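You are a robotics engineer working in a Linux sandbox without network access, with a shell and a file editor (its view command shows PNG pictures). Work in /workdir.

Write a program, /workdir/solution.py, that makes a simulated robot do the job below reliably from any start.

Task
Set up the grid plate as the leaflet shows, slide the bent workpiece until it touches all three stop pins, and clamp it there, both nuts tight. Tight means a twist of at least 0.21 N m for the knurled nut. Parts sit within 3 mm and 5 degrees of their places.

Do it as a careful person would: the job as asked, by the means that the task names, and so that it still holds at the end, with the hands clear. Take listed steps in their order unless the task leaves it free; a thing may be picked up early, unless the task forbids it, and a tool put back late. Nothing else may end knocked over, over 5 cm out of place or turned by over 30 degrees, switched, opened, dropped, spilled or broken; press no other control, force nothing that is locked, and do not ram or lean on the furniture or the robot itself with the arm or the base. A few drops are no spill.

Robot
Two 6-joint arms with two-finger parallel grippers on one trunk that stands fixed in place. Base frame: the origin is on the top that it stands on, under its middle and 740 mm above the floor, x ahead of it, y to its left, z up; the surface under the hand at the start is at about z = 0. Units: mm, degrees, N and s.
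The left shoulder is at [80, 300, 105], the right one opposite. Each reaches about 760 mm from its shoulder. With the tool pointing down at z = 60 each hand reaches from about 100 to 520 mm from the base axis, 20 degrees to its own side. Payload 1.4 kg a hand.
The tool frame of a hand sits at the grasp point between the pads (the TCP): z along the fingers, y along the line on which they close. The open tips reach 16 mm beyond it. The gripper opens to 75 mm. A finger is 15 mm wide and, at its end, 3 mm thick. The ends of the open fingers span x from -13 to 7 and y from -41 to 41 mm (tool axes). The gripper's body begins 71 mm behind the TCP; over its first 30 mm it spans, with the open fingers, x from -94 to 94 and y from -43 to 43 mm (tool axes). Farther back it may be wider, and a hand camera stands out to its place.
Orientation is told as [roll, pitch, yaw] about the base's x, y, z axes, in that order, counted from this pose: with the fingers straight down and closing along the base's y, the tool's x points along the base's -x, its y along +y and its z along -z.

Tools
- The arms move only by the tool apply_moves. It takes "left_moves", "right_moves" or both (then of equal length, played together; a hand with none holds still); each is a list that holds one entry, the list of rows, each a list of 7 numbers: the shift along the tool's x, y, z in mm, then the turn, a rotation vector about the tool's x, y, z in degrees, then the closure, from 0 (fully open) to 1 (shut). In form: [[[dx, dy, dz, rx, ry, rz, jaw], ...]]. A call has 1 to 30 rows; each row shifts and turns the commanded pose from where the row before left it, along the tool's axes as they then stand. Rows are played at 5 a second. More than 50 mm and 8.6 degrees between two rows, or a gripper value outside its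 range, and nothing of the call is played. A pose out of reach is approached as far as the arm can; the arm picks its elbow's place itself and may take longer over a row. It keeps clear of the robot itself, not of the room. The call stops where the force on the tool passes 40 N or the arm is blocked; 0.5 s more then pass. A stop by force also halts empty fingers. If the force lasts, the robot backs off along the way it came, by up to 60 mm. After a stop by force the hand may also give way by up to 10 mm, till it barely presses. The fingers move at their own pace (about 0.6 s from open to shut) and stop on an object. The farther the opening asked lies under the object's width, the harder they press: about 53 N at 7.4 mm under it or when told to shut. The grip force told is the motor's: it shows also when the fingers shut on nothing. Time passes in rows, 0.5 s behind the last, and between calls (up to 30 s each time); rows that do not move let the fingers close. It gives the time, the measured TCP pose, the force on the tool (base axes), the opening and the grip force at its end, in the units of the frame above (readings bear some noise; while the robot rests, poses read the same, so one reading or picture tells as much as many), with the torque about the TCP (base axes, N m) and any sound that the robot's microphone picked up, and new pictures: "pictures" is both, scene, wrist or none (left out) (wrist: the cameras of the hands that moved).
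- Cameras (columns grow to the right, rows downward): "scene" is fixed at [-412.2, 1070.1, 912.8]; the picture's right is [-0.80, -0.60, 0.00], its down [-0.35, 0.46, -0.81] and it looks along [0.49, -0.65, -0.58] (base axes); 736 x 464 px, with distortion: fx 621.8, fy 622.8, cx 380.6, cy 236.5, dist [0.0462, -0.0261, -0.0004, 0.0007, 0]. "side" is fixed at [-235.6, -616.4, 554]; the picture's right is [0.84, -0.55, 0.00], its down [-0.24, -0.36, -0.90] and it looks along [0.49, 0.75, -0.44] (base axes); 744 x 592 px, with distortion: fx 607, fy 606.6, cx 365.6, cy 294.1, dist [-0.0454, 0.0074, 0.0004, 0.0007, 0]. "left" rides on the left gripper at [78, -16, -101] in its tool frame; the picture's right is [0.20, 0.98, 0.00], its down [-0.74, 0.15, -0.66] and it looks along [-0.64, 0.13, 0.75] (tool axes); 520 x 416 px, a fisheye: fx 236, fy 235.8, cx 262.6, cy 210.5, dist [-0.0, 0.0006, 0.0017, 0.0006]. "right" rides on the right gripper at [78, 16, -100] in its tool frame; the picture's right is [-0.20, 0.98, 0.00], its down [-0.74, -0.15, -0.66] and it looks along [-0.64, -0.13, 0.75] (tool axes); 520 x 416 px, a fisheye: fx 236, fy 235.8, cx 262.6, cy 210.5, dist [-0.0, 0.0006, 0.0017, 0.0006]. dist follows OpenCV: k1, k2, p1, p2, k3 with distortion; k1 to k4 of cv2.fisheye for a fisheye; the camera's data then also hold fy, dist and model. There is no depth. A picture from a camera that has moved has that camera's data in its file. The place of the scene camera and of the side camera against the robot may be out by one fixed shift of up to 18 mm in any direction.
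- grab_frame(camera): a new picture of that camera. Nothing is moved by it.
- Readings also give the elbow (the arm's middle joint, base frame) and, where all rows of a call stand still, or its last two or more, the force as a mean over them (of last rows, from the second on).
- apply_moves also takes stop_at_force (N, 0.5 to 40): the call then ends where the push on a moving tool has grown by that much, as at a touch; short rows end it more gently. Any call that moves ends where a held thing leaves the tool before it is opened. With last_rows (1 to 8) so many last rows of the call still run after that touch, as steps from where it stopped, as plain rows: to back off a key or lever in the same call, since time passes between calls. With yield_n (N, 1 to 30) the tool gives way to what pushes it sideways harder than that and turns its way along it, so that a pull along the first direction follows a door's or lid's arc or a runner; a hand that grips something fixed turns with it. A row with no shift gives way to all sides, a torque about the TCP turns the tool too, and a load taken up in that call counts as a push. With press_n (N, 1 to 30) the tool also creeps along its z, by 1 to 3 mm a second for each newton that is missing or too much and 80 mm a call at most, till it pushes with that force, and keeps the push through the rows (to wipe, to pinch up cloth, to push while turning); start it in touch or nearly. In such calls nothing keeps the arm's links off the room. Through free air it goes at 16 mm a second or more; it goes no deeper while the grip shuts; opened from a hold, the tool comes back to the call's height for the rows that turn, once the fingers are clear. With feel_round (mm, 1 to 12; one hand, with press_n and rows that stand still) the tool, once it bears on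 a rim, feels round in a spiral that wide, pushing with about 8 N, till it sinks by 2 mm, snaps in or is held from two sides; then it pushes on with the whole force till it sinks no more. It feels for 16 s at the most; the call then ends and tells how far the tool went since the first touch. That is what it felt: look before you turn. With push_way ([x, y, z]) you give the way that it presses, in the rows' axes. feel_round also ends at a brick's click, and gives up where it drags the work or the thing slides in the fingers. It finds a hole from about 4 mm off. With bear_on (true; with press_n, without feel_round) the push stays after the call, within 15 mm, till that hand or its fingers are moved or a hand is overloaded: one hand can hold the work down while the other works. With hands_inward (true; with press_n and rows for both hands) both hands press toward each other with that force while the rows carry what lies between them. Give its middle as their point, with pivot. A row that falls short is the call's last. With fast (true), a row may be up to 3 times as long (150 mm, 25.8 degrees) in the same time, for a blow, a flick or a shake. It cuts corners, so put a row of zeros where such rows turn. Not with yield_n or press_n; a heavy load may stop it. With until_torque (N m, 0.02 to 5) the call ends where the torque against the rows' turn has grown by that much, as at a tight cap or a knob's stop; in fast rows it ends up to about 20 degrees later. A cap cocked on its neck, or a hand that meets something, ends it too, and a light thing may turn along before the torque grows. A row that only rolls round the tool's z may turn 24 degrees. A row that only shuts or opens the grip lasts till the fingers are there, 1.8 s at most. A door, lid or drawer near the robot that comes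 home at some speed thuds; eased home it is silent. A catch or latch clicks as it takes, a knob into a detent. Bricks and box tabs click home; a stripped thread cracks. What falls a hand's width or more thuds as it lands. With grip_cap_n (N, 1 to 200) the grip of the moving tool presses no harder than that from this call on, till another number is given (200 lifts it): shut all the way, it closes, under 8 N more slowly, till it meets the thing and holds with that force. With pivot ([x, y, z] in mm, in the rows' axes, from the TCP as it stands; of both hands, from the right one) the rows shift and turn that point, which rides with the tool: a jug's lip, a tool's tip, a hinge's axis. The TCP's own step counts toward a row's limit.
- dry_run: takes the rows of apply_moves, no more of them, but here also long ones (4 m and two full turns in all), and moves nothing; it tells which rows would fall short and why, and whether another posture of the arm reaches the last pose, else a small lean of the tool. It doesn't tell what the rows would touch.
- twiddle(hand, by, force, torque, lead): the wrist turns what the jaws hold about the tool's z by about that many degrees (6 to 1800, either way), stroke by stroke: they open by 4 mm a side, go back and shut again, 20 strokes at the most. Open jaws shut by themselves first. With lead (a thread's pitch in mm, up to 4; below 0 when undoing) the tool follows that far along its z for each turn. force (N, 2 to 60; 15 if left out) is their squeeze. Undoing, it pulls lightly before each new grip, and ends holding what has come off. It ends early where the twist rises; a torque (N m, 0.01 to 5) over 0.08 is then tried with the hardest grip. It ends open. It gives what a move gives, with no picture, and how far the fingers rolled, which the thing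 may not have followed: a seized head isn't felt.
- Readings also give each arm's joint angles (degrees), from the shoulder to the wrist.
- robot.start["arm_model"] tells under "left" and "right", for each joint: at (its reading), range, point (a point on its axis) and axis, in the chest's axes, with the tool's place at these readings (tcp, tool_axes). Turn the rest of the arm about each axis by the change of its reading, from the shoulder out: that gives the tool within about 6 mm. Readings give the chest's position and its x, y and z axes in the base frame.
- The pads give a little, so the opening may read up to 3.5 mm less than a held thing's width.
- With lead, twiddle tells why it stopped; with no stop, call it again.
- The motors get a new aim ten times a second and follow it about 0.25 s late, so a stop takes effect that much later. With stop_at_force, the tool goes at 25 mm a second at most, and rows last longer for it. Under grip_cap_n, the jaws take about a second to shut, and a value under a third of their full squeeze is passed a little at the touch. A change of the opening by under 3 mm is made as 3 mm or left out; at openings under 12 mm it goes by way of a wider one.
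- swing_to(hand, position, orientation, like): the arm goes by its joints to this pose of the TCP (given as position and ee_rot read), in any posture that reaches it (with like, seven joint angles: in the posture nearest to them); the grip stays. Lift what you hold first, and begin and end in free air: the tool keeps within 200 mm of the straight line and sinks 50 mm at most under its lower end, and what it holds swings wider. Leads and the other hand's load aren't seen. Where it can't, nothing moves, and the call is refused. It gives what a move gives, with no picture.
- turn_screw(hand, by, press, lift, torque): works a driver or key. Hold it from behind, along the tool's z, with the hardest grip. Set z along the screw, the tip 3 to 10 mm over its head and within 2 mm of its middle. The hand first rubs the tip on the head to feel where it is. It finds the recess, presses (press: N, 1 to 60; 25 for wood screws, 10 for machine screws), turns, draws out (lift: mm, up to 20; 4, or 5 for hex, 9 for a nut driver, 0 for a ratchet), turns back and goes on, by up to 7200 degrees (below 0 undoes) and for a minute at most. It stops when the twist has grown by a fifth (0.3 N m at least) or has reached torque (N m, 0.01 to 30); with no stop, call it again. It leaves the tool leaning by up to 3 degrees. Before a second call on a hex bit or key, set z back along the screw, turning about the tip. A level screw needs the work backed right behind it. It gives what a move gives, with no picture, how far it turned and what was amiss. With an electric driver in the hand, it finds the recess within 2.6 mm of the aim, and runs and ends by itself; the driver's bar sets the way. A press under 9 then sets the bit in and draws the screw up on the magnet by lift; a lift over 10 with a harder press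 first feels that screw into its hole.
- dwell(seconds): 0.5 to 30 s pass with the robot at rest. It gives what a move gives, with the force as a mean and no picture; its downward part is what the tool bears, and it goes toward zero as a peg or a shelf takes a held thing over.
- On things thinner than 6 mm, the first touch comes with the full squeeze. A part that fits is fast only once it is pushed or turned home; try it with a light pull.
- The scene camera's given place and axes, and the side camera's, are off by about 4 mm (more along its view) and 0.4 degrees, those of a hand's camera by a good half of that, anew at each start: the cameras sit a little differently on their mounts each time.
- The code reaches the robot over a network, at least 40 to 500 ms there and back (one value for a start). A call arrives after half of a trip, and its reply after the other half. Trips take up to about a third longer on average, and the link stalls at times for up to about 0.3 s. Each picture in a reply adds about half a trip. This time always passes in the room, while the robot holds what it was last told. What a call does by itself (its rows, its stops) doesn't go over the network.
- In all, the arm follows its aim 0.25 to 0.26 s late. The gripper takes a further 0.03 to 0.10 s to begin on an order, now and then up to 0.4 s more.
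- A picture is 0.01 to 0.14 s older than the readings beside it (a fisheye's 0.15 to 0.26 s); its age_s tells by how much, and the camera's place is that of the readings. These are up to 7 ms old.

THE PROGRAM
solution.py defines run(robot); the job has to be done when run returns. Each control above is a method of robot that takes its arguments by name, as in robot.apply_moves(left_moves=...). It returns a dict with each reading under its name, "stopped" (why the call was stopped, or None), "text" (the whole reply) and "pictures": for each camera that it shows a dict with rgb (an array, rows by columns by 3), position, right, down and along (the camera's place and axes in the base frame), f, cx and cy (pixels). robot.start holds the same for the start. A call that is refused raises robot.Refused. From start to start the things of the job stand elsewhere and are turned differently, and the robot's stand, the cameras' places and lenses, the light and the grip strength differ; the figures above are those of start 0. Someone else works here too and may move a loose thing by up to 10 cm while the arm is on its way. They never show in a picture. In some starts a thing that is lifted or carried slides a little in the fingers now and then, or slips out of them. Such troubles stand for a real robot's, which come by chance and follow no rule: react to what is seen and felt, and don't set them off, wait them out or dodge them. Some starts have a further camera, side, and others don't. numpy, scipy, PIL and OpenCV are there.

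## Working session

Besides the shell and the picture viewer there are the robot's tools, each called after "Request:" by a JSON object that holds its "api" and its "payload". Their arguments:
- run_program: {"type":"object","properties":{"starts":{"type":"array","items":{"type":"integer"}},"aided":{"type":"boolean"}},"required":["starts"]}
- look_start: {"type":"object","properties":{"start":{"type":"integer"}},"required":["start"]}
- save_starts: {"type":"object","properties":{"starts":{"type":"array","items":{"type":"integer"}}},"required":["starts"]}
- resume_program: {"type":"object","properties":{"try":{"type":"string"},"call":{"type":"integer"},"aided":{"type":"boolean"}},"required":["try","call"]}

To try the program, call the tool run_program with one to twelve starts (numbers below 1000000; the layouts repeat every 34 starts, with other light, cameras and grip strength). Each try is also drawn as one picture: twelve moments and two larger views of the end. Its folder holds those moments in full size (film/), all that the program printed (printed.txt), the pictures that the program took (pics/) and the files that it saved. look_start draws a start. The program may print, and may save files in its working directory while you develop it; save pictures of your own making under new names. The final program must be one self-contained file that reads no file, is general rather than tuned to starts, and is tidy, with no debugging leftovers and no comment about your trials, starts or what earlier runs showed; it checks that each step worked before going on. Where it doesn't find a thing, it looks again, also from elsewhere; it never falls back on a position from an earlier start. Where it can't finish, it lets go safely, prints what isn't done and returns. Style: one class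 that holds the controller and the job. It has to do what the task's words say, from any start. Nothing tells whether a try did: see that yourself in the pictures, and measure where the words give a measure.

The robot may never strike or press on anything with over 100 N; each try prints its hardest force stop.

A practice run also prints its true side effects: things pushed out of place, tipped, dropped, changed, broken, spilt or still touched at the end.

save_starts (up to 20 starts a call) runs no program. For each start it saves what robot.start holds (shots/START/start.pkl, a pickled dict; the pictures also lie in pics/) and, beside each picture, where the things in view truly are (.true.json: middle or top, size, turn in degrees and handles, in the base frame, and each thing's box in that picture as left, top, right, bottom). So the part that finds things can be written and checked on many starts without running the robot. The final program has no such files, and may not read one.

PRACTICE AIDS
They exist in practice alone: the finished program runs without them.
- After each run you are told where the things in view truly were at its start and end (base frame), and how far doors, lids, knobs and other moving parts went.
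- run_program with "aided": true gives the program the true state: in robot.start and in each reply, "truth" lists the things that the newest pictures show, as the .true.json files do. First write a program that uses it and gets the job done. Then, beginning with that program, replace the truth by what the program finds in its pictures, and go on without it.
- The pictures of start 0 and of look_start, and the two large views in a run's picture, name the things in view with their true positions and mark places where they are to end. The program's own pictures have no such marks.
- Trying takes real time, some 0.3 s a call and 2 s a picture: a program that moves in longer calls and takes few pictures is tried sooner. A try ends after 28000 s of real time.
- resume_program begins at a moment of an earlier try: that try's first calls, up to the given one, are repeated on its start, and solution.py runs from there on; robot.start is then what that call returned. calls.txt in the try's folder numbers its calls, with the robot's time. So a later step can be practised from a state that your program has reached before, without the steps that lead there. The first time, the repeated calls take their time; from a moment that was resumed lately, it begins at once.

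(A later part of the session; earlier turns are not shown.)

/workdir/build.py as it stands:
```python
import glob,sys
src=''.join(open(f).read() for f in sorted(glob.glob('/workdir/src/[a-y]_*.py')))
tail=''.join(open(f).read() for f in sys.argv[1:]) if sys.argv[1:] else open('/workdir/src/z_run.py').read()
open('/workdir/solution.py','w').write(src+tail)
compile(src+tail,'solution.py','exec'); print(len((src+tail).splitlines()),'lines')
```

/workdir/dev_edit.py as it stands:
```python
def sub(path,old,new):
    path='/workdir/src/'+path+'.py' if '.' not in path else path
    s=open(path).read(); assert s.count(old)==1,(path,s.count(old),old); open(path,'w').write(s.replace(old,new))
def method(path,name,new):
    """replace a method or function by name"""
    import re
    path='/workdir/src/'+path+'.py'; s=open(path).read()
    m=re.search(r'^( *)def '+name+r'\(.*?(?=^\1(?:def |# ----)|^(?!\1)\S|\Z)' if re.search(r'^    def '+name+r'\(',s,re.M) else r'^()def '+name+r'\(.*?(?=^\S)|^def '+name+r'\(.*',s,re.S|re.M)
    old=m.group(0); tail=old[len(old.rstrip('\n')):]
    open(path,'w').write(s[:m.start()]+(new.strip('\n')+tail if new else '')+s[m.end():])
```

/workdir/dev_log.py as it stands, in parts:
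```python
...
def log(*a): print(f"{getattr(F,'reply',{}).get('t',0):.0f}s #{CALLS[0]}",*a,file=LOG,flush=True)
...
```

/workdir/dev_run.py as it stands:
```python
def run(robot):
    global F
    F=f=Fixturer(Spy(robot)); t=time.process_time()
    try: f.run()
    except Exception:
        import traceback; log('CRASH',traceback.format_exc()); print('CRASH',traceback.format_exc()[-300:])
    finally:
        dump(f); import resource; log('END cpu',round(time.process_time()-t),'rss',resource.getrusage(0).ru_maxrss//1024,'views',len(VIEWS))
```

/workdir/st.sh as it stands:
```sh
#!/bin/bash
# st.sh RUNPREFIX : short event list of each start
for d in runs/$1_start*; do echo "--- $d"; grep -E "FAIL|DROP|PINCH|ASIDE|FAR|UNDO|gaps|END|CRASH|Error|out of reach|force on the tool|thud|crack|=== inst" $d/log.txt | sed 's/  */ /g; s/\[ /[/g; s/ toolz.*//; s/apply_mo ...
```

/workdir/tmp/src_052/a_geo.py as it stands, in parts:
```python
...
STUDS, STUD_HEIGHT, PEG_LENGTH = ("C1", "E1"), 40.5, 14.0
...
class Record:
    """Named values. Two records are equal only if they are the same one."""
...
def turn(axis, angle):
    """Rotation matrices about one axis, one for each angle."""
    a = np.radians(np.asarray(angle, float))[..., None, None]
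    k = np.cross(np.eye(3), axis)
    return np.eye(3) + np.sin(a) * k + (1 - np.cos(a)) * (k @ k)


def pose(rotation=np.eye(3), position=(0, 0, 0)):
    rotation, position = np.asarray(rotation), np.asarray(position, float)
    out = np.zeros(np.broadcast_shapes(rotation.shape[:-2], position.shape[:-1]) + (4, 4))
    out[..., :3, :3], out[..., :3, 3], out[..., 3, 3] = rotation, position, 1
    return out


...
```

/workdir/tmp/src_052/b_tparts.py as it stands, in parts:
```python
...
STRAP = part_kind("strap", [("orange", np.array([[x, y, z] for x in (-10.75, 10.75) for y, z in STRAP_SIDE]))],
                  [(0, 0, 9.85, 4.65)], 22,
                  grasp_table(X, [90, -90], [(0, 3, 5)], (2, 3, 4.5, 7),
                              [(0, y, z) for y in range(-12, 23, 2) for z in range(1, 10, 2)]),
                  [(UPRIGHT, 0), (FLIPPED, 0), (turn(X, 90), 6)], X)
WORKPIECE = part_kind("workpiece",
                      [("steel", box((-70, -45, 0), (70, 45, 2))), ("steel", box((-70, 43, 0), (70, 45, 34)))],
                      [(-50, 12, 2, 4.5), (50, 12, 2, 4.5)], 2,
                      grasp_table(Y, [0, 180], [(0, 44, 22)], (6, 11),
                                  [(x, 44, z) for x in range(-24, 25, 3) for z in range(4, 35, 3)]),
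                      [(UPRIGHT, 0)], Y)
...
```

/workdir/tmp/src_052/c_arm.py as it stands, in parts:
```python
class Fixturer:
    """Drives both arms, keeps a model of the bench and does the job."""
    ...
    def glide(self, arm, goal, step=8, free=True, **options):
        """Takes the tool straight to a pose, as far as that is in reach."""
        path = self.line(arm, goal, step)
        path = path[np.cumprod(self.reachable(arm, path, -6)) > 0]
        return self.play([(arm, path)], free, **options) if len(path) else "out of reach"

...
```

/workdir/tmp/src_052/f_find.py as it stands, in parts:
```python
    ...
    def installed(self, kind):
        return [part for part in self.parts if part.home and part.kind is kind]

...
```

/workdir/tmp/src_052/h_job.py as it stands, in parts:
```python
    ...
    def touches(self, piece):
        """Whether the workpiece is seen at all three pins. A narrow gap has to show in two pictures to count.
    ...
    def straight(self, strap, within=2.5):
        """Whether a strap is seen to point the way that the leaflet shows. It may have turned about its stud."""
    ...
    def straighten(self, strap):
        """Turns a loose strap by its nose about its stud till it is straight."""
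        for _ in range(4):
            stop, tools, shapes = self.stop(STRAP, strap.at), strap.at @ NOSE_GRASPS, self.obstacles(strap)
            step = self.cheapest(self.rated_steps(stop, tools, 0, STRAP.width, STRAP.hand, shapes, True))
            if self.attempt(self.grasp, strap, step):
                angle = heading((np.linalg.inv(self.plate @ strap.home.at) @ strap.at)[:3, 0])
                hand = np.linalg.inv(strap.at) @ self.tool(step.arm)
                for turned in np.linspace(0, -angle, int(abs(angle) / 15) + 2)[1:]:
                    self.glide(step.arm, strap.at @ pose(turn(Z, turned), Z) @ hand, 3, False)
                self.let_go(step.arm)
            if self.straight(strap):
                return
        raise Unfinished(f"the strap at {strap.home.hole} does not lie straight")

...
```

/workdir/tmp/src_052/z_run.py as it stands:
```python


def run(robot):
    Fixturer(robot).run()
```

Request:
{"api": "run_program", "payload": {"starts": [477,483,486,488,491,494]}}

```text
start 477: the program ran to its end; ended at 1376 s after 711 calls; force stops 0; side effects: none; picture: runs/053_start477/film.png
truly, at the start (base frame, mm): rest pad middle [343.0, 701.0, 15.0], turned -95.0 degrees; rest pad middle [333.0, 452.0, 15.0], turned -34.0 degrees; rest pad middle [123.0, 479.0, 15.0], turned 110.0 degrees; stop pin middle [183.0, 704.0, 28.0], turned -130.0 degrees; stop pin middle [438.0, 615.0, 28.0], turned -137.0 degrees; stop pin middle [152.0, 315.0, 28.0], turned -48.0 degrees; bent steel workpiece middle [487.0, 9.0, 17.0], turned 8.0 degrees; spacer sleeve middle [462.0, 317.0, 9.0], turned -136.0 degrees; clamp strap middle [284.0, -36.0, 5.0], turned -7.0 degrees; spacer sleeve middle [63.0, -78.0, 9.0], turned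 -88.0 degrees; clamp strap middle [320.0, -200.0, 5.0], turned -161.0 degrees; knurled nut middle [36.0, 102.0, 9.0], turned -74.0 degrees; knurled nut middle [141.0, 236.0, 9.0], turned 104.0 degrees; leaflet middle [605.0, 321.0, 133.0], turned -93.0 degrees; parts bin middle [640.0, -220.0, 63.0], turned -87.0 degrees
truly, at the end (base frame, mm): rest pad middle [310.0, 240.0, 23.0], turned -169.0 degrees; rest pad middle [270.0, 280.0, 23.0], turned 117.0 degrees; rest pad middle [310.0, 320.0, 23.0], turned 36.0 degrees; stop pin middle [351.0, 320.0, 36.0], turned 153.0 degrees; stop pin middle [310.0, 361.0, 36.0], turned -123.0 degrees; stop pin middle [351.0, 240.0, 36.0], turned -11.0 degrees; bent steel workpiece middle [298.0, 283.0, 54.0], turned -90.0 degrees; spacer sleeve middle [230.0, 321.0, 31.0], turned 120.0 degrees; clamp strap middle [247.0, 240.0, 44.0], turned -92.0 degrees; spacer sleeve middle [230.0, 239.0, 31.0], turned 16.0 degrees; clamp strap middle [246.0, 320.0, 44.0], turned -91.0 degrees; knurled nut middle [230.0, 240.0, 58.0], turned -115.0 degrees; knurled nut middle [230.0, 320.0, 58.0], turned 47.0 degrees
The workpiece is clamped against its three pins and both nuts are tight.

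start 483: the program ran to its end; ended at 1283 s after 624 calls; force stops 0; side effects: none; picture: runs/053_start483/film.png
truly, at the start (base frame, mm): rest pad middle [413.0, 243.0, 15.0], turned 163.0 degrees; rest pad middle [58.0, -68.0, 15.0], turned 149.0 degrees; rest pad middle [348.0, 420.0, 15.0], turned 0.0 degrees; stop pin middle [161.0, 112.0, 28.0], turned -40.0 degrees; stop pin middle [431.0, -71.0, 28.0], turned 74.0 degrees; stop pin middle [429.0, 86.0, 28.0], turned 124.0 degrees; bent steel workpiece middle [264.0, -356.0, 17.0], turned 135.0 degrees; spacer sleeve middle [134.0, 58.0, 9.0], turned 165.0 degrees; clamp strap middle [456.0, -389.0, 5.0], turned -12.0 degrees; spacer sleeve middle [145.0, -492.0, 9.0], turned 159.0 degrees; clamp strap middle [-20.0, -212.0, 5.0], turned 59.0 degrees; knurled nut middle [118.0, -149.0, 9.0], turned -124.0 degrees; knurled nut middle [57.0, -458.0, 9.0], turned 180.0 degrees; leaflet middle [590.0, -119.0, 133.0], turned -91.0 degrees; rubber mallet middle [630.0, 370.0, 29.0], turned -82.0 degrees; parts bin middle [590.0, -570.0, 63.0], turned -87.0 degrees
truly, at the end (base frame, mm): rest pad middle [220.0, -70.0, 23.0], turned -40.0 degrees; rest pad middle [260.0, -110.0, 23.0], turned 179.0 degrees; rest pad middle [260.0, -30.0, 23.0], turned -90.0 degrees; stop pin middle [301.0, -110.0, 36.0], turned -83.0 degrees; stop pin middle [260.0, 11.0, 36.0], turned 103.0 degrees; stop pin middle [301.0, -30.0, 36.0], turned 123.0 degrees; bent steel workpiece middle [248.0, -67.0, 54.0], turned -90.0 degrees; spacer sleeve middle [180.0, -110.0, 31.0], turned -15.0 degrees; clamp strap middle [197.0, -110.0, 44.0], turned -88.0 degrees; spacer sleeve middle [180.0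, -29.0, 31.0], turned -144.0 degrees; clamp strap middle [196.0, -30.0, 44.0], turned -90.0 degrees; knurled nut middle [180.0, -30.0, 58.0], turned -147.0 degrees; knurled nut middle [180.0, -110.0, 58.0], turned -164.0 degrees; parts bin middle [590.0, -570.0, 63.0], turned -87.0 degrees
The workpiece is clamped against its three pins and both nuts are tight.

start 486: the program ran to its end; ended at 1128 s after 579 calls; force stops 0; side effects: none; picture: runs/053_start486/film.png
truly, at the start (base frame, mm): rest pad middle [436.0, 401.0, 15.0], turned -125.0 degrees; rest pad middle [142.0, 181.0, 15.0], turned 132.0 degrees; rest pad middle [136.0, 387.0, 15.0], turned -66.0 degrees; stop pin middle [404.0, 305.0, 28.0], turned 6.0 degrees; stop pin middle [201.0, 308.0, 8.0], turned -171.0 degrees; stop pin middle [132.0, 257.0, 28.0], turned -2.0 degrees; bent steel workpiece middle [418.0, -220.0, 17.0], turned -117.0 degrees; spacer sleeve middle [197.0, -311.0, 9.0], turned 125.0 degrees; clamp strap middle [276.0, -95.0, 5.0], turned 32.0 degrees; spacer sleeve middle [457.0, 11.0, 9.0], turned -102.0 degrees; clamp strap middle [201.0, -185.0, 5.0], turned -140.0 degrees; knurled nut middle [156.0, 96.0, 9.0], turned -94.0 degrees; knurled nut middle [137.0, -110.0, 9.0], turned 82.0 degrees; parts bin middle [640.0, -370.0, 63.0], turned -87.0 degrees; leaflet middle [641.0, 137.0, 133.0], turned -83.0 degrees; rubber mallet middle [680.0, 570.0, 29.0], turned -82.0 degrees
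truly, at the end (base frame, mm): rest pad middle [310.0, 90.0, 23.0], turned 174.0 degrees; rest pad middle [310.0, 170.0, 23.0], turned 101.0 degrees; stop pin middle [310.0, 211.0, 36.0], turned -33.0 degrees; stop pin middle [351.0, 90.0, 36.0], turned 172.0 degrees; stop pin middle [351.0, 170.0, 36.0], turned -79.0 degrees; bent steel workpiece middle [298.0, 133.0, 54.0], turned -90.0 degrees; spacer sleeve middle [230.0, 89.0, 31.0], turned 7.0 degrees; clamp strap middle [247.0, 171.0, 44.0], turned -90.0 degrees; spacer sleeve middle [230.0, 171.0, 31.0], turned -103.0 degrees; clamp strap middle [247.0, 91.0, 44.0], turned -90.0 degrees; knurled nut middle [230.0, 170.0, 58.0], turned -63.0 degrees; knurled nut middle [230.0, 90.0, 58.0], turned 113.0 degrees
The workpiece is clamped against its three pins and both nuts are tight.

start 488: the program ran to its end; ended at 1319 s after 560 calls; force stops 0; side effects: none; picture: runs/053_start488/film.png
truly, at the start (base frame, mm): rest pad middle [270.0, 220.0, 23.0], turned 45.0 degrees; rest pad middle [166.0, 338.0, 15.0], turned 168.0 degrees; rest pad middle [283.0, 624.0, 15.0], turned -137.0 degrees; stop pin middle [113.0, 456.0, 28.0], turned -12.0 degrees; stop pin middle [440.0, 595.0, 28.0], turned 59.0 degrees; stop pin middle [134.0, 205.0, 8.0], turned 66.0 degrees; bent steel workpiece middle [449.0, -74.0, 17.0], turned -95.0 degrees; spacer sleeve middle [340.0, -151.0, 9.0], turned -159.0 degrees; clamp strap middle [100.0, 39.0, 5.0], turned 9.0 degrees; spacer sleeve middle [472.0, 237.0, 9.0], turned -117.0 degrees; clamp strap middle [182.0, -274.0, 5.0], turned -152.0 degrees; knurled nut middle [196.0, -49.0, 9.0], turned -168.0 degrees; knurled nut middle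 [102.0, -76.0, 9.0], turned -44.0 degrees; parts bin middle [640.0, -320.0, 63.0], turned -87.0 degrees; leaflet middle [637.0, 141.0, 133.0], turned -90.0 degrees; rubber mallet middle [680.0, 620.0, 29.0], turned -82.0 degrees
truly, at the end (base frame, mm): rest pad middle [310.0, 220.0, 23.0], turned 46.0 degrees; rest pad middle [310.0, 140.0, 23.0], turned 147.0 degrees; stop pin middle [351.0, 140.0, 36.0], turned -164.0 degrees; stop pin middle [310.0, 261.0, 36.0], turned -33.0 degrees; stop pin middle [351.0, 220.0, 36.0], turned 172.0 degrees; bent steel workpiece middle [298.0, 183.0, 54.0], turned -90.0 degrees; spacer sleeve middle [230.0, 141.0, 31.0], turned -5.0 degrees; clamp strap middle [246.0, 221.0, 44.0], turned -90.0 degrees; spacer sleeve middle [230.0, 221.0, 31.0], turned 145.0 degrees; clamp strap middle [247.0, 141.0, 44.0], turned -90.0 degrees; knurled nut middle [230.0, 140.0, 58.0], turned -134.0 degrees; knurled nut middle [230.0, 220.0, 58.0], turned 18.0 degrees
The workpiece is clamped against its three pins and both nuts are tight.

start 491: the program ran to its end; ended at 1107 s after 577 calls; force stops 0; side effects: none; picture: runs/053_start491/film.png
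truly, at the start (base frame, mm): rest pad middle [497.0, 188.0, 15.0], turned -119.0 degrees; rest pad middle [377.0, 55.0, 13.0], turned -2.0 degrees; rest pad middle [469.0, 246.0, 15.0], turned 119.0 degrees; stop pin middle [151.0, 221.0, 28.0], turned 77.0 degrees; stop pin middle [233.0, 265.0, 28.0], turned 19.0 degrees; stop pin middle [186.0, 169.0, 28.0], turned 60.0 degrees; bent steel workpiece middle [429.0, -405.0, 17.0], turned -155.0 degrees; spacer sleeve middle [457.0, -223.0, 9.0], turned 10.0 degrees; clamp strap middle [109.0, -416.0, 5.0], turned 59.0 degrees; spacer sleeve middle [458.0, -107.0, 9.0], turned 67.0 degrees; clamp strap middle [214.0, -349.0, 5.0], turned -34.0 degrees; knurled nut middle [151.0, -151.0, 9.0], turned 90.0 degrees; knurled nut middle [280.0, -377.0, 9.0], turned 111.0 degrees; leaflet middle [625.0, -89.0, 133.0], turned -93.0 degrees; rubber mallet middle [680.0, 320.0, 29.0], turned -82.0 degrees; parts bin middle [640.0, -620.0, 63.0], turned -87.0 degrees
truly, at the end (base frame, mm): rest pad middle [310.0, -80.0, 23.0], turned -163.0 degrees; rest pad middle [270.0, -120.0, 23.0], turned -20.0 degrees; rest pad middle [310.0, -160.0, 23.0], turned 59.0 degrees; stop pin middle [351.0, -160.0, 36.0], turned 13.0 degrees; stop pin middle [351.0, -80.0, 36.0], turned -124.0 degrees; stop pin middle [310.0, -40.0, 36.0], turned -13.0 degrees; bent steel workpiece middle [298.0, -118.0, 54.0], turned -90.0 degrees; spacer sleeve middle [230.0, -160.0, 31.0], turned 26.0 degrees; clamp strap middle [247.0, -81.0, 44.0], turned -92.0 degrees; spacer sleeve middle [230.0, -80.0, 31.0], turned 67.0 degrees; clamp strap middle [247.0, -161.0, 44.0], turned -92.0 degrees; knurled nut middle [230.0, -80.0, 58.0],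 turned 59.0 degrees; knurled nut middle [230.0, -160.0, 58.0], turned 97.0 degrees
The workpiece is clamped against its three pins and both nuts are tight.

start 494: the program ran to its end; ended at 1742 s after 791 calls; force stops 0; side effects: none; picture: runs/053_start494/film.png
truly, at the start (base frame, mm): rest pad middle [369.0, 305.0, 15.0], turned -43.0 degrees; rest pad middle [404.0, 110.0, 15.0], turned -135.0 degrees; rest pad middle [202.0, 234.0, 15.0], turned 123.0 degrees; stop pin middle [146.0, 178.0, 28.0], turned 156.0 degrees; stop pin middle [112.0, 23.0, 28.0], turned -93.0 degrees; stop pin middle [458.0, -50.0, 28.0], turned 67.0 degrees; bent steel workpiece middle [441.0, -477.0, 17.0], turned 99.0 degrees; spacer sleeve middle [217.0, -517.0, 9.0], turned -104.0 degrees; clamp strap middle [263.0, -454.0, 5.0], turned -134.0 degrees; spacer sleeve middle [286.0, -566.0, 9.0], turned 51.0 degrees; clamp strap middle [373.0, -318.0, 5.0], turned 100.0 degrees; knurled nut middle [153.0, -111.0, 9.0], turned -112.0 degrees; knurled nut middle [179.0, -206.0, 9.0], turned -105.0 degrees; leaflet middle [594.0, -79.0, 133.0], turned -88.0 degrees; rubber mallet middle [680.0, 320.0, 29.0], turned -82.0 degrees; parts bin middle [640.0, -620.0, 63.0], turned -87.0 degrees
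truly, at the end (base frame, mm): rest pad middle [310.0, -80.0, 23.0], turned -104.0 degrees; rest pad middle [270.0, -120.0, 23.0], turned 26.0 degrees; rest pad middle [310.0, -160.0, 23.0], turned 78.0 degrees; stop pin middle [351.0, -160.0, 36.0], turned 124.0 degrees; stop pin middle [310.0, -39.0, 36.0], turned -101.0 degrees; stop pin middle [351.0, -80.0, 36.0], turned 57.0 degrees; bent steel workpiece middle [298.0, -117.0, 54.0], turned -90.0 degrees; spacer sleeve middle [231.0, -80.0, 31.0], turned -43.0 degrees; clamp strap middle [247.0, -80.0, 44.0], turned -90.0 degrees; spacer sleeve middle [230.0, -159.0, 31.0], turned 96.0 degrees; clamp strap middle [247.0, -160.0, 44.0], turned -90.0 degrees; knurled nut middle [230.0, -80.0, 58.0], turned 158.0 degrees; knurled nut middle [230.0, -160.0, 58.0], turned 77.0 degrees
The workpiece is clamped against its three pins and both nuts are tight.
```

```bash
cd /workdir && N=16 ./st.sh 053 | sed 's/\[[0-9]*s [a-z]* [A-G][0-9]\] //g' | grep -v '^$' | grep -v "gaps.*\[-0.*, -.*, -" | cut -c1-130; for d in runs/053_start*; do echo "$d $(grep -E 'STRAIGHT|ASKEW' $d/log.txt | awk '{printf "%s %s %s; ",$1,$(NF-1),$NF}')"; done
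```

```text
--- runs/053_start477
416s #249 PINCH pin left cost 4.1 w 14 
466s #265 ASIDE [232.6 400.4 99.6] 
936s #558 gaps 96 [-1.08, -0.84, -1.16] 
1372s #710 gaps 107 [-1.2, -0.56, -0.82] 
1376s #711 END cpu 130 rss 376 views 108 
--- runs/053_start483
675s #348 GO FAILED right [53.6 16.2 6. -16.7 7.2 -53.1] [-24.1 -1.7 29. -29.4 -3.1 23.7] 
677s #350 PUT FAILED C1 grip [2.9 -0. 19.7] 
681s #352 DROPPED [251. -415.3 153.1] 
1283s #624 END cpu 110 rss 354 views 104 
--- runs/053_start486
372s #230 PUT FAILED D3 grip [9.5 44. 25.2] 
419s #258 gaps 52 [-1.22, -1.27, -0.92] 
714s #441 gaps 79 [-1.07, -0.94, -1.24] 
1124s #578 gaps 90 [-1.34, -0.69, -0.86] 
1128s #579 END cpu 94 rss 361 views 91 
--- runs/053_start488
1315s #559 gaps 93 [-1.04, -0.55, -0.28] 
1319s #560 END cpu 95 rss 346 views 94 
--- runs/053_start491
690s #404 ASKEW FAILED C1 3.2 
1107s #577 END cpu 92 rss 343 views 100 
--- runs/053_start494
875s #411 ASKEW FAILED C1 2.7 
878s #413 ASKEW FAILED E1 2.7 
947s #454 ASKEW FAILED C1 3.6 
951s #456 ASKEW FAILED E1 2.9 
1013s #494 gaps 104 [-1.1, -0.64, -0.17] 
1016s #496 ASKEW FAILED C1 3.1 
1020s #498 ASKEW FAILED E1 4.7 
1451s #636 ASKEW FAILED E1 4.4 
1453s #638 gaps 115 [-1.08, -0.8, -0.38] 
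1556s #684 gaps 122 [-1.18, -0.92, -0.79] 
1558s #686 ASKEW FAILED C1 3.0 
1609s #716 gaps 129 [-1.2, -1.14, -0.96] 
runs/053_start477 939s C1 -0.8; 942s E1 -2.2; 1362s C1 -1.0; 1368s E1 -2.2; 
runs/053_start483 875s E1 2.0; 877s C1 0.1; 1269s E1 2.1; 1272s C1 -0.2; 
runs/053_start486 717s C1 0.6; 720s E1 0.9; 1118s C1 -0.2; 1121s E1 0.5; 
runs/053_start488 870s C1 0.7; 873s E1 0.6; 1308s C1 0.2; 1312s E1 0.5; 
runs/053_start491 690s C1 3.2; 692s E1 1.4; 708s C1 -0.2; 736s C1 -1.1; 739s E1 -1.8; 1095s C1 -1.8; 1098s E1 -1.9; 
runs/053_start494 875s C1 2.7; 878s E1 2.7; 896s C1 0.8; 913s E1 0.1; 947s C1 3.6; 951s E1 2.9; 967s C1 0.4; 982s E1 1.9; 1016s C1 3.1; 1020s E1 4.7; 1448s C1 2.6; 1451s E1 4.4; 1525s E1 0.1; 1558s C1 3.0; 1563s E1 0.5; 1578s C1 0.2; 1612s C1 0.5; 1616s E1 0.4; 1726s C1 -0.2; 1729s E1 0.4; 
```

```bash
cd /workdir && cat > tmp/e40.py <<'EOF'
from dev_edit import *
sub('h_job','''        """Turns a loose strap by its nose about its stud till it is straight."""''','''        """Lifts a loose strap's nose off the workpiece and turns it about its stud till it is straight."""''')
sub('h_job','''                for turned in np.linspace(0, -angle, int(abs(angle) / 15) + 2)[1:]:
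                    self.glide(step.arm, strap.at @ pose(turn(Z, turned), Z) @ hand, 3, False)
''','''                for turned in np.linspace(0, -angle, int(abs(angle) / 15) + 2):
                    self.glide(step.arm, strap.at @ pose(turn(Z, turned), 2.5 * Z) @ hand, 3, False)
''')
EOF
PYTHONPATH=. python tmp/e40.py && cat > dev_hook.py <<'EOF'
_align=Fixturer.align; _straighten=Fixturer.straighten; HOOKED=[]
def spoil(f,k,angle):
    s=[p for p in f.installed(STRAP) if p.home.hole==STUDS[k]][0]; home=s.home
    s.home=Record(kind=STRAP,hole=home.hole,at=home.at@pose(turn(Z,angle)))
    log('HOOK turning',home.hole,angle)
    try: _straighten(f,s)
    except Unfinished as e: log('HOOK',e)
    s.home=home; s.at=f.plate@home.at; log('HOOK done')
def straighten(f,s):
    _straighten(f,s); log('HOOK after straighten'); f.touches(f.installed(WORKPIECE)[0])
def align(f,piece,askew):
    y=f.plate[1,3]; first=not HOOKED; HOOKED.append(1)
    if first and abs(y+220)<15: spoil(f,0,7); spoil(f,1,7)
    _align(f,piece,askew)
    if first and abs(y+120)<15: spoil(f,0,7); spoil(f,1,7)
Fixturer.align=align; Fixturer.straighten=straighten
EOF
python build.py dev_log.py dev_hook.py dev_run.py && python lint.py | grep -v "unused local"
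```

```text
2373 lines
2279 lines; longest 120
```

Request:
{"api": "run_program", "payload": {"starts": [528,525,495,496,500,501]}}

```text
start 528: the program ran to its end; ended at 1563 s after 811 calls; force stops 0; side effects: none; picture: runs/054_start528/film.png
truly, at the start (base frame, mm): rest pad middle [369.0, 305.0, 15.0], turned -43.0 degrees; rest pad middle [404.0, 110.0, 15.0], turned -135.0 degrees; rest pad middle [202.0, 234.0, 15.0], turned 123.0 degrees; stop pin middle [146.0, 178.0, 28.0], turned 156.0 degrees; stop pin middle [112.0, 23.0, 28.0], turned -93.0 degrees; stop pin middle [458.0, -50.0, 28.0], turned 67.0 degrees; bent steel workpiece middle [441.0, -477.0, 17.0], turned 99.0 degrees; spacer sleeve middle [217.0, -517.0, 9.0], turned -104.0 degrees; clamp strap middle [263.0, -454.0, 5.0], turned -134.0 degrees; spacer sleeve middle [286.0, -566.0, 9.0], turned 51.0 degrees; clamp strap middle [373.0, -318.0, 5.0], turned 100.0 degrees; knurled nut middle [153.0, -111.0, 9.0], turned -112.0 degrees; knurled nut middle [179.0, -206.0, 9.0], turned -105.0 degrees; leaflet middle [594.0, -79.0, 133.0], turned -88.0 degrees; rubber mallet middle [680.0, 320.0, 29.0], turned -82.0 degrees; parts bin middle [640.0, -620.0, 63.0], turned -87.0 degrees
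truly, at the end (base frame, mm): rest pad middle [310.0, -80.0, 23.0], turned -103.0 degrees; rest pad middle [270.0, -120.0, 23.0], turned 119.0 degrees; rest pad middle [310.0, -160.0, 23.0], turned 78.0 degrees; stop pin middle [350.0, -160.0, 36.0], turned 124.0 degrees; stop pin middle [310.0, -39.0, 36.0], turned -104.0 degrees; stop pin middle [351.0, -80.0, 36.0], turned 62.0 degrees; bent steel workpiece middle [298.0, -117.0, 54.0], turned -90.0 degrees; spacer sleeve middle [230.0, -80.0, 31.0], turned -43.0 degrees; clamp strap middle [247.0, -80.0, 44.0], turned -91.0 degrees; spacer sleeve middle [230.0, -160.0, 31.0], turned 96.0 degrees; clamp strap middle [247.0, -160.0, 44.0], turned -91.0 degrees; knurled nut middle [230.0, -80.0, 58.0], turned 158.0 degrees; knurled nut middle [230.0, -160.0, 58.0], turned 66.0 degrees
The workpiece is clamped against its three pins and both nuts are tight.

start 525: the program ran to its end; ended at 1309 s after 708 calls; force stops 0; side effects: none; picture: runs/054_start525/film.png
truly, at the start (base frame, mm): rest pad middle [497.0, 188.0, 15.0], turned -119.0 degrees; rest pad middle [377.0, 55.0, 13.0], turned -2.0 degrees; rest pad middle [469.0, 246.0, 15.0], turned 119.0 degrees; stop pin middle [151.0, 221.0, 28.0], turned 77.0 degrees; stop pin middle [233.0, 265.0, 28.0], turned 19.0 degrees; stop pin middle [186.0, 169.0, 28.0], turned 60.0 degrees; bent steel workpiece middle [429.0, -405.0, 17.0], turned -155.0 degrees; spacer sleeve middle [457.0, -223.0, 9.0], turned 10.0 degrees; clamp strap middle [109.0, -416.0, 5.0], turned 59.0 degrees; spacer sleeve middle [458.0, -107.0, 9.0], turned 67.0 degrees; clamp strap middle [214.0, -349.0, 5.0], turned -34.0 degrees; knurled nut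 middle [151.0, -151.0, 9.0], turned 90.0 degrees; knurled nut middle [280.0, -377.0, 9.0], turned 111.0 degrees; leaflet middle [625.0, -89.0, 133.0], turned -93.0 degrees; rubber mallet middle [680.0, 320.0, 29.0], turned -82.0 degrees; parts bin middle [640.0, -620.0, 63.0], turned -87.0 degrees
truly, at the end (base frame, mm): rest pad middle [310.0, -80.0, 23.0], turned -164.0 degrees; rest pad middle [310.0, -160.0, 23.0], turned -123.0 degrees; rest pad middle [270.0, -120.0, 23.0], turned 169.0 degrees; stop pin middle [351.0, -160.0, 36.0], turned 12.0 degrees; stop pin middle [351.0, -80.0, 36.0], turned -127.0 degrees; stop pin middle [310.0, -39.0, 36.0], turned 0.0 degrees; bent steel workpiece middle [298.0, -117.0, 54.0], turned -90.0 degrees; spacer sleeve middle [230.0, -159.0, 31.0], turned 32.0 degrees; clamp strap middle [247.0, -160.0, 44.0], turned -91.0 degrees; spacer sleeve middle [230.0, -79.0, 31.0], turned 66.0 degrees; clamp strap middle [247.0, -79.0, 44.0], turned -89.0 degrees; knurled nut middle [230.0, -80.0, 58.0], turned 60.0 degrees
The workpiece is clamped against its three pins and both nuts are tight.

start 495: the program ran to its end; ended at 1211 s after 569 calls; force stops 0; side effects: none; picture: runs/054_start495/film.png
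truly, at the start (base frame, mm): rest pad middle [270.0, 120.0, 23.0], turned 124.0 degrees; rest pad middle [133.0, 387.0, 15.0], turned 147.0 degrees; rest pad middle [144.0, 83.0, 15.0], turned -62.0 degrees; stop pin middle [475.0, 229.0, 28.0], turned 92.0 degrees; stop pin middle [98.0, 112.0, 28.0], turned -145.0 degrees; stop pin middle [188.0, 454.0, 28.0], turned -88.0 degrees; bent steel workpiece middle [380.0, -177.0, 17.0], turned -173.0 degrees; spacer sleeve middle [198.0, -213.0, 9.0], turned -110.0 degrees; clamp strap middle [110.0, -165.0, 5.0], turned 137.0 degrees; spacer sleeve middle [266.0, -137.0, 9.0], turned -84.0 degrees; clamp strap middle [353.0, -308.0, 5.0], turned 134.0 degrees; knurled nut middle [151.0, -300.0, 9.0], turned 123.0 degrees; knurled nut middle [281.0, -282.0, 9.0], turned -172.0 degrees; parts bin middle [640.0, -420.0, 63.0], turned -87.0 degrees; rubber mallet middle [680.0, 520.0, 29.0], turned -82.0 degrees; leaflet middle [617.0, 16.0, 133.0], turned -88.0 degrees
truly, at the end (base frame, mm): rest pad middle [310.0, 120.0, 23.0], turned 137.0 degrees; rest pad middle [270.0, 80.0, 23.0], turned 117.0 degrees; rest pad middle [310.0, 40.0, 23.0], turned -32.0 degrees; stop pin middle [310.0, 161.0, 36.0], turned 34.0 degrees; stop pin middle [351.0, 120.0, 36.0], turned -101.0 degrees; stop pin middle [351.0, 40.0, 36.0], turned -169.0 degrees; bent steel workpiece middle [298.0, 83.0, 54.0], turned -90.0 degrees; spacer sleeve middle [229.0, 40.0, 31.0], turned -51.0 degrees; clamp strap middle [246.0, 40.0, 44.0], turned -89.0 degrees; spacer sleeve middle [230.0, 121.0, 31.0], turned 51.0 degrees; clamp strap middle [247.0, 120.0, 44.0], turned -91.0 degrees; knurled nut middle [230.0, 40.0, 58.0], turned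 50.0 degrees; knurled nut middle [230.0, 120.0, 58.0], turned -18.0 degrees
The workpiece is clamped against its three pins and both nuts are tight.

start 496: the program ran to its end; ended at 1210 s after 662 calls; force stops 0; side effects: none; picture: runs/054_start496/film.png
truly, at the start (base frame, mm): rest pad middle [140.0, 253.0, 15.0], turned -98.0 degrees; rest pad middle [401.0, 533.0, 15.0], turned 76.0 degrees; rest pad middle [135.0, 334.0, 15.0], turned 82.0 degrees; stop pin middle [293.0, 300.0, 8.0], turned -131.0 degrees; stop pin middle [427.0, 183.0, 28.0], turned -161.0 degrees; stop pin middle [217.0, 373.0, 28.0], turned 97.0 degrees; bent steel workpiece middle [400.0, -125.0, 17.0], turned -87.0 degrees; spacer sleeve middle [110.0, 207.0, 9.0], turned -175.0 degrees; clamp strap middle [254.0, -98.0, 5.0], turned 26.0 degrees; spacer sleeve middle [239.0, -254.0, 9.0], turned -53.0 degrees; clamp strap middle [350.0, -242.0, 5.0], turned -137.0 degrees; knurled nut middle [142.0, 57.0, 9.0], turned 53.0 degrees; knurled nut middle [131.0, -231.0, 9.0], turned -51.0 degrees; leaflet middle [605.0, 134.0, 133.0], turned -87.0 degrees; parts bin middle [640.0, -370.0, 63.0], turned -87.0 degrees; rubber mallet middle [680.0, 570.0, 29.0], turned -82.0 degrees
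truly, at the end (base frame, mm): rest pad middle [310.0, 170.0, 23.0], turned -54.0 degrees; rest pad middle [310.0, 90.0, 23.0], turned 2.0 degrees; rest pad middle [270.0, 130.0, 23.0], turned -123.0 degrees; stop pin middle [310.0, 211.0, 36.0], turned 34.0 degrees; stop pin middle [351.0, 90.0, 36.0], turned 169.0 degrees; stop pin middle [351.0, 170.0, 36.0], turned 34.0 degrees; bent steel workpiece middle [298.0, 133.0, 54.0], turned -90.0 degrees; spacer sleeve middle [230.0, 90.0, 31.0], turned -160.0 degrees; clamp strap middle [246.0, 91.0, 44.0], turned -89.0 degrees; spacer sleeve middle [230.0, 170.0, 31.0], turned 23.0 degrees; clamp strap middle [247.0, 171.0, 44.0], turned -90.0 degrees; knurled nut middle [230.0, 170.0, 58.0], turned 62.0 degrees; knurled nut middle [230.0, 90.0, 58.0], turned -75.0 degrees
The workpiece is clamped against its three pins and both nuts are tight.

start 500: the program ran to its end; ended at 1207 s after 687 calls; force stops 0; side effects: none; picture: runs/054_start500/film.png
truly, at the start (base frame, mm): rest pad middle [273.0, 246.0, 15.0], turned 114.0 degrees; rest pad middle [453.0, -68.0, 15.0], turned -14.0 degrees; rest pad middle [417.0, 54.0, 15.0], turned -102.0 degrees; stop pin middle [217.0, 247.0, 28.0], turned 47.0 degrees; stop pin middle [167.0, 7.0, 28.0], turned -176.0 degrees; stop pin middle [503.0, 55.0, 28.0], turned 107.0 degrees; bent steel workpiece middle [455.0, -468.0, 17.0], turned -72.0 degrees; spacer sleeve middle [80.0, -492.0, 9.0], turned 108.0 degrees; clamp strap middle [295.0, -618.0, 5.0], turned 57.0 degrees; spacer sleeve middle [147.0, -98.0, 9.0], turned 128.0 degrees; clamp strap middle [111.0, -378.0, 5.0], turned -5.0 degrees; knurled nut middle [275.0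, -540.0, 9.0], turned 135.0 degrees; knurled nut middle [147.0, -239.0, 9.0], turned -155.0 degrees; leaflet middle [646.0, -238.0, 133.0], turned -90.0 degrees; rubber mallet middle [680.0, 220.0, 29.0], turned -82.0 degrees
truly, at the end (base frame, mm): rest pad middle [310.0, -180.0, 23.0], turned 144.0 degrees; rest pad middle [270.0, -220.0, 23.0], turned -29.0 degrees; rest pad middle [310.0, -260.0, 23.0], turned -132.0 degrees; stop pin middle [351.0, -260.0, 36.0], turned -13.0 degrees; stop pin middle [310.0, -139.0, 36.0], turned -170.0 degrees; stop pin middle [351.0, -180.0, 36.0], turned 93.0 degrees; bent steel workpiece middle [298.0, -217.0, 54.0], turned -90.0 degrees; spacer sleeve middle [229.0, -180.0, 31.0], turned -163.0 degrees; clamp strap middle [247.0, -180.0, 44.0], turned -89.0 degrees; spacer sleeve middle [230.0, -260.0, 31.0], turned 69.0 degrees; clamp strap middle [247.0, -260.0, 44.0], turned -89.0 degrees; knurled nut middle [230.0, -260.0, 58.0], turned 159.0 degrees; knurled nut middle [230.0, -180.0, 58.0], turned 86.0 degrees
The workpiece is clamped against its three pins and both nuts are tight.

start 501: the program ran to its end; ended at 1264 s after 593 calls; force stops 0; side effects: none; picture: runs/054_start501/film.png
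truly, at the start (base frame, mm): rest pad middle [137.0, -1.0, 15.0], turned -142.0 degrees; rest pad middle [133.0, 89.0, 15.0], turned 98.0 degrees; rest pad middle [458.0, -63.0, 15.0], turned 85.0 degrees; stop pin middle [306.0, -45.0, 16.0], turned 8.0 degrees; stop pin middle [347.0, 196.0, 28.0], turned -162.0 degrees; stop pin middle [503.0, -151.0, 28.0], turned -141.0 degrees; bent steel workpiece middle [413.0, -487.0, 17.0], turned 54.0 degrees; spacer sleeve middle [172.0, -663.0, 9.0], turned 111.0 degrees; clamp strap middle [372.0, -643.0, 5.0], turned -139.0 degrees; spacer sleeve middle [487.0, -324.0, 9.0], turned -83.0 degrees; clamp strap middle [303.0, -657.0, 5.0], turned 24.0 degrees; knurled nut middle [249.0, -412.0, 9.0], turned 30.0 degrees; knurled nut middle [173.0, -516.0, 9.0], turned 71.0 degrees; leaflet middle [643.0, -277.0, 133.0], turned -92.0 degrees; rubber mallet middle [680.0, 220.0, 29.0], turned -82.0 degrees
truly, at the end (base frame, mm): rest pad middle [310.0, -180.0, 23.0], turned 173.0 degrees; rest pad middle [310.0, -260.0, 23.0], turned 24.0 degrees; rest pad middle [270.0, -220.0, 23.0], turned 70.0 degrees; stop pin middle [351.0, -260.0, 36.0], turned -146.0 degrees; stop pin middle [310.0, -140.0, 36.0], turned 139.0 degrees; stop pin middle [351.0, -180.0, 36.0], turned -146.0 degrees; bent steel workpiece middle [298.0, -218.0, 54.0], turned -90.0 degrees; spacer sleeve middle [229.0, -260.0, 31.0], turned -174.0 degrees; clamp strap middle [247.0, -260.0, 44.0], turned -89.0 degrees; spacer sleeve middle [229.0, -180.0, 31.0], turned -67.0 degrees; clamp strap middle [247.0, -181.0, 44.0], turned -91.0 degrees; knurled nut middle [230.0, -180.0, 58.0], turned 28.0 degrees; knurled nut middle [230.0, -260.0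, 58.0], turned 106.0 degrees
The workpiece is clamped against its three pins and both nuts are tight.
```

```bash
cd /workdir && for d in runs/054_start*; do echo "--- $d"; grep -E 'STRAIGHT|ASKEW|HOOK|gaps|DROP|FAILED|PINCH' $d/log.txt | sed 's/ #[0-9]*//; s/  */ /g' | cut -c1-44 | awk '{printf "%s; ",$0}'; echo; done
```

```text
--- runs/054_start495
410s gaps 51 [-0.93, -0.95, -0.95]; 771s gaps 85 [-0.95, -1.16, -1.31]; 774s STRAIGHT C1 -0.8; 778s STRAIGHT E1 0.7; 1201s STRAIGHT C1 -1.4; 1204s STRAIGHT E1 0.6; 1206s gaps 96 [-1.25, -0.9, -0.93]; 
--- runs/054_start496
252s PUT FAILED D2 grip [-19.6 1.2 40.2]; 478s gaps 55 [-0.94, -0.98, -1.2]; 810s gaps 86 [-0.96, -1.28, -1.26]; 813s STRAIGHT C1 0.7; 817s STRAIGHT E1 0.4; 1200s STRAIGHT C1 0.3; 1203s STRAIGHT E1 0.7; 1205s gaps 97 [-1.32, -0.99, -0.94]; 
--- runs/054_start500
390s gaps 50 [-0.6, -0.67, -0.19]; 544s PINCH strap right cost 8.9 w 39 toolz [; 682s HOOK turning C1 7; 697s STRAIGHT C1 6.8; 697s HOOK done; 697s HOOK turning E1 7; 710s STRAIGHT E1 6.9; 710s HOOK done; 736s gaps 91 [-0.88, -0.97, -0.2]; 738s ASKEW FAILED C1 6.5; 740s ASKEW FAILED E1 8.7; 754s STRAIGHT C1 1.1; 754s HOOK after straighten; 757s gaps 96 [-0.73, -0.73, -0.06]; 772s STRAIGHT E1 0.2; 772s HOOK after straighten; 776s gaps 99 [-0.67, -0.91, -0.28]; 797s gaps 102 [-0.89, -0.88, -0.91]; 800s STRAIGHT C1 0.9; 802s STRAIGHT E1 0.5; 1196s STRAIGHT C1 0.6; 1199s STRAIGHT E1 0.7; 1201s gaps 113 [-0.71, -0.97, -1.0]; 
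--- runs/054_start501
466s gaps 51 [-0.05, -1.06, -1.09]; 721s HOOK turning C1 7; 737s STRAIGHT C1 6.0; 737s HOOK done; 737s HOOK turning E1 7; 752s STRAIGHT E1 6.7; 752s HOOK done; 782s gaps 86 [-0.43, -1.24, -1.16]; 785s ASKEW FAILED C1 7.8; 788s ASKEW FAILED E1 9.2; 807s STRAIGHT C1 -0.4; 807s HOOK after straighten; 810s gaps 91 [-0.4, -1.24, -1.17]; 828s STRAIGHT E1 -0.0; 828s HOOK after straighten; 833s gaps 94 [-0.35, -1.04, -0.91]; 861s gaps 97 [-0.3, -1.28, -0.88]; 864s STRAIGHT C1 -0.9; 868s STRAIGHT E1 1.7; 1252s STRAIGHT C1 -1.1; 1255s STRAIGHT E1 1.7; 1257s gaps 108 [-0.21, -1.2, -0.8]; 
--- runs/054_start525
337s PUT FAILED C4 grip [-11.1 -0.6 42.3]; 348s PUT FAILED C4 grip [-9.9 0.1 41.1]; 468s gaps 60 [-0.4, -0.73, -0.72]; 705s gaps 89 [-0.43, -0.85, -0.93]; 708s STRAIGHT C1 0.2; 711s STRAIGHT E1 1.7; 711s HOOK turning C1 7; 725s STRAIGHT C1 8.6; 725s HOOK done; 725s HOOK turning E1 7; 738s STRAIGHT E1 7.0; 738s HOOK done; 1090s ASKEW FAILED C1 8.2; 1093s ASKEW FAILED E1 7.0; 1095s gaps 104 [-0.36, -0.68, -0.67]; 1156s STRAIGHT C1 1.0; 1156s HOOK after straighten; 1160s gaps 109 [-0.2, -0.5, -0.55]; 1176s STRAIGHT E1 -0.6; 1176s HOOK after straighten; 1180s gaps 112 [-0.3, -0.66, -0.61]; 1202s gaps 115 [-0.67, -0.99, -1.04]; 1205s STRAIGHT C1 1.6; 1208s STRAIGHT E1 -0.8; 1298s STRAIGHT C1 1.5; 1300s STRAIGHT E1 -0.8; 1302s gaps 126 [-0.55, -0.85, -0.83]; 
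--- runs/054_start528
537s gaps 59 [0.04, -0.81, -0.92]; 796s gaps 90 [-0.17, -0.85, -1.06]; 798s STRAIGHT C1 1.6; 802s ASKEW FAILED E1 3.4; 818s STRAIGHT E1 -0.7; 818s HOOK after straighten; 822s gaps 95 [-0.15, -0.85, -1.08]; 847s gaps 98 [-0.58, -0.93, -0.77]; 849s STRAIGHT C1 2.1; 853s STRAIGHT E1 0.1; 853s HOOK turning C1 7; 869s STRAIGHT C1 7.3; 869s HOOK done; 869s HOOK turning E1 7; 886s STRAIGHT E1 6.9; 886s HOOK done; 1273s ASKEW FAILED C1 7.1; 1276s ASKEW FAILED E1 6.5; 1278s gaps 113 [-0.52, -0.8, -0.6]; 1341s STRAIGHT C1 0.8; 1341s HOOK after straighten; 1344s gaps 118 [-0.42, -0.62, -0.38]; 1362s STRAIGHT E1 -0.7; 1362s HOOK after straighten; 1366s gaps 121 [-0.5, -0.68, -0.38]; 1392s gaps 124 [-0.11, -0.8, -0.88]; 1395s STRAIGHT C1 -0.2; 1399s ASKEW FAILED E1 -2.7; 1415s STRAIGHT E1 0.2; 1415s HOOK after straighten; 1419s gaps 129 [-0.11, -0.69, -0.85]; 1444s gaps 132 [-0.98, -0.97, -0.59]; 1446s STRAIGHT C1 -0.1; 1449s STRAIGHT E1 -1.0; 1550s STRAIGHT C1 -1.0; 1553s STRAIGHT E1 -1.2; 1556s gaps 143 [-0.96, -0.98, -0.59]; 
```

View /workdir/runs/054_start525/film.png

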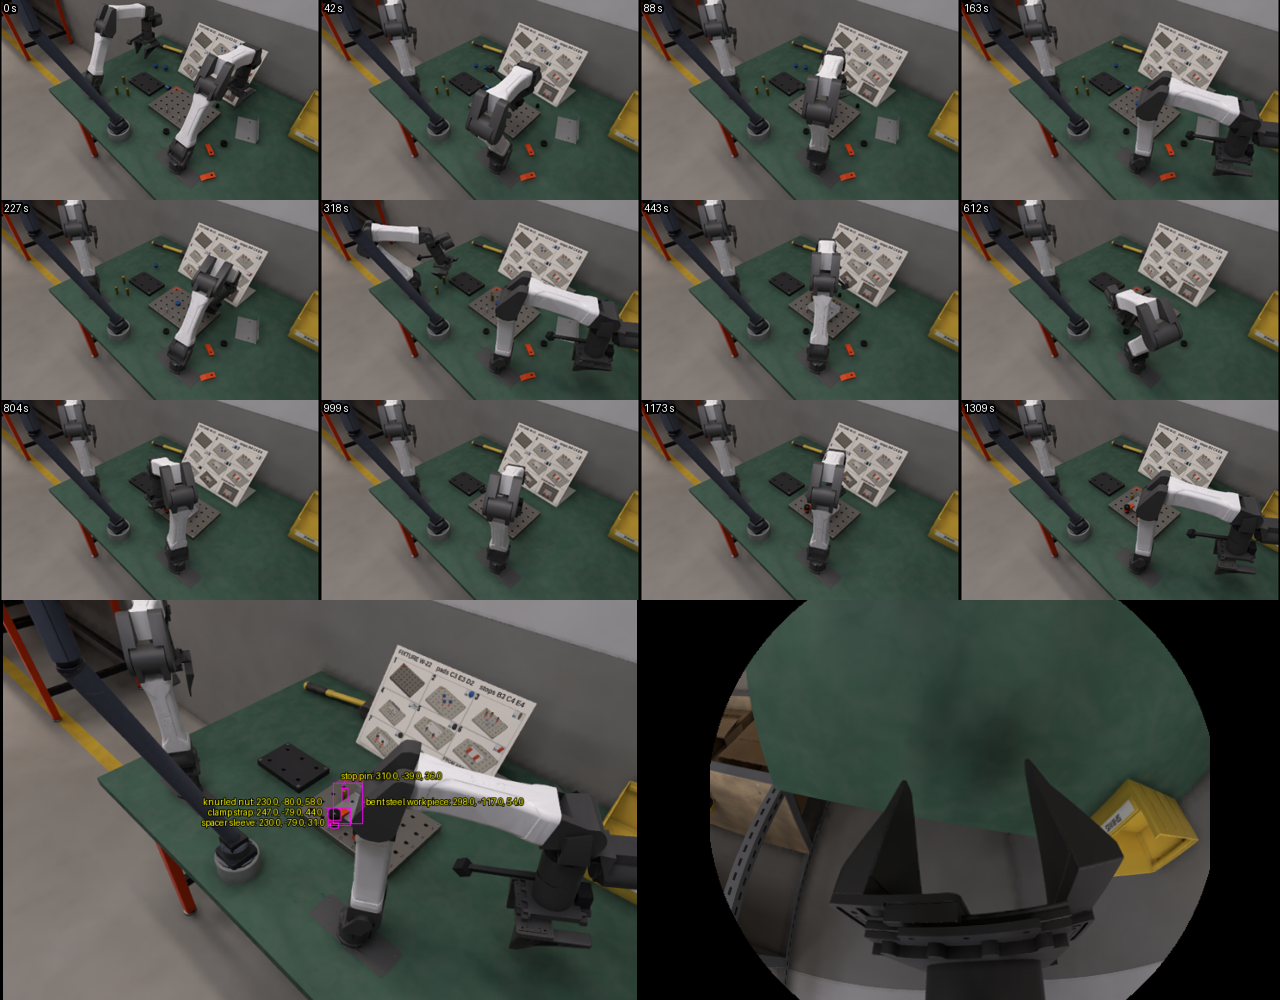

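```bash
cd /workdir && python show.py 054_start525 125c 126f && cp -r src tmp/src_054 && python build.py && python lint.py | grep -v "unused local"; grep -nE "log\(|pickle|open\(|HOOK|truth|print\(" solution.py; grep -nE "^\s*#" solution.py | cut -c1-130; cp solution.py tmp/final_a.py
```

```text
2279 lines
2279 lines; longest 120
48:# Colours as log(red / green) and log(blue / green), with the gripper's grey at zero.
328:    """The fit of the plate's holes from a camera pose that is near to the truth, or a little farther off. Or None."""
826:def footprint(shapes, margin):
1093:        logs = np.log(view.rgb * arm.gains + 4, dtype=np.float32)
1094:        soft = np.log(cv2.GaussianBlur(view.rgb * arm.gains, (0, 0), 1.1) + 4)
1104:        view.mat_light = np.median(on_mat) if len(on_mat) > 500 else np.log(70)
1454:        plate, rack = (on_map(footprint(shapes, 6).view(np.uint8), cells) > 0
1489:        known = footprint(fixed, 8)
1493:        self.known = footprint(fixed + self.rack + self.leaflet, 12)
1495:        self.ground = ~grown(np.any(large + [self.bin], 0), 12) & ~footprint(MAST[:1] + self.leaflet, 6)
1507:        self.known |= footprint([shape for part in self.parts for shape in part_solids(part)], 14)
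2269:            print("The workpiece is clamped against its three pins and both nuts are tight.")
2273:            print(f"Not done: {trouble}. Not in place: {left or 'nothing'}. The workpiece is not clamped.")
17:# The arms. Joint angles are counted alike on both sides, from the pose with the tool down.
27:# An arm's unknowns: joint offsets (0:6), the tool's shift at the work pose (6:9), the turn of its camera (9:12),
28:# the hand's length (12), the lean of its base (13:15), its joints' sag per N m (15:19), its first joint's play (19).
36:# The robot guards its own body, which is modelled only roughly here: between these gaps the robot is asked.
39:# The grid plate. Its frame lies on its top face at hole D3, x from column A to G, y from row 1 to 5.
48:# Colours as log(red / green) and log(blue / green), with the gripper's grey at zero.
453:# The guard also keeps a hand out of the slope from the rim of a foot up to its column.
932:# The leaflet: each part, the hole that it goes to, and its place from there in the plate's frame.
940:# The last joint is a spring: trailing its aim by TIGHT_LAG it twists with about 0.6 N m, by LEAST_LAG with 0.4 N m.
953:    # ---- Arms
1083:    # ---- Calibration
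1199:    # ---- Planning
1373:    # ---- Finding things
1511:    # ---- Choosing grasps
1685:    # ---- Close looks
1850:    # ---- Handling
1996:    # ---- The job
```

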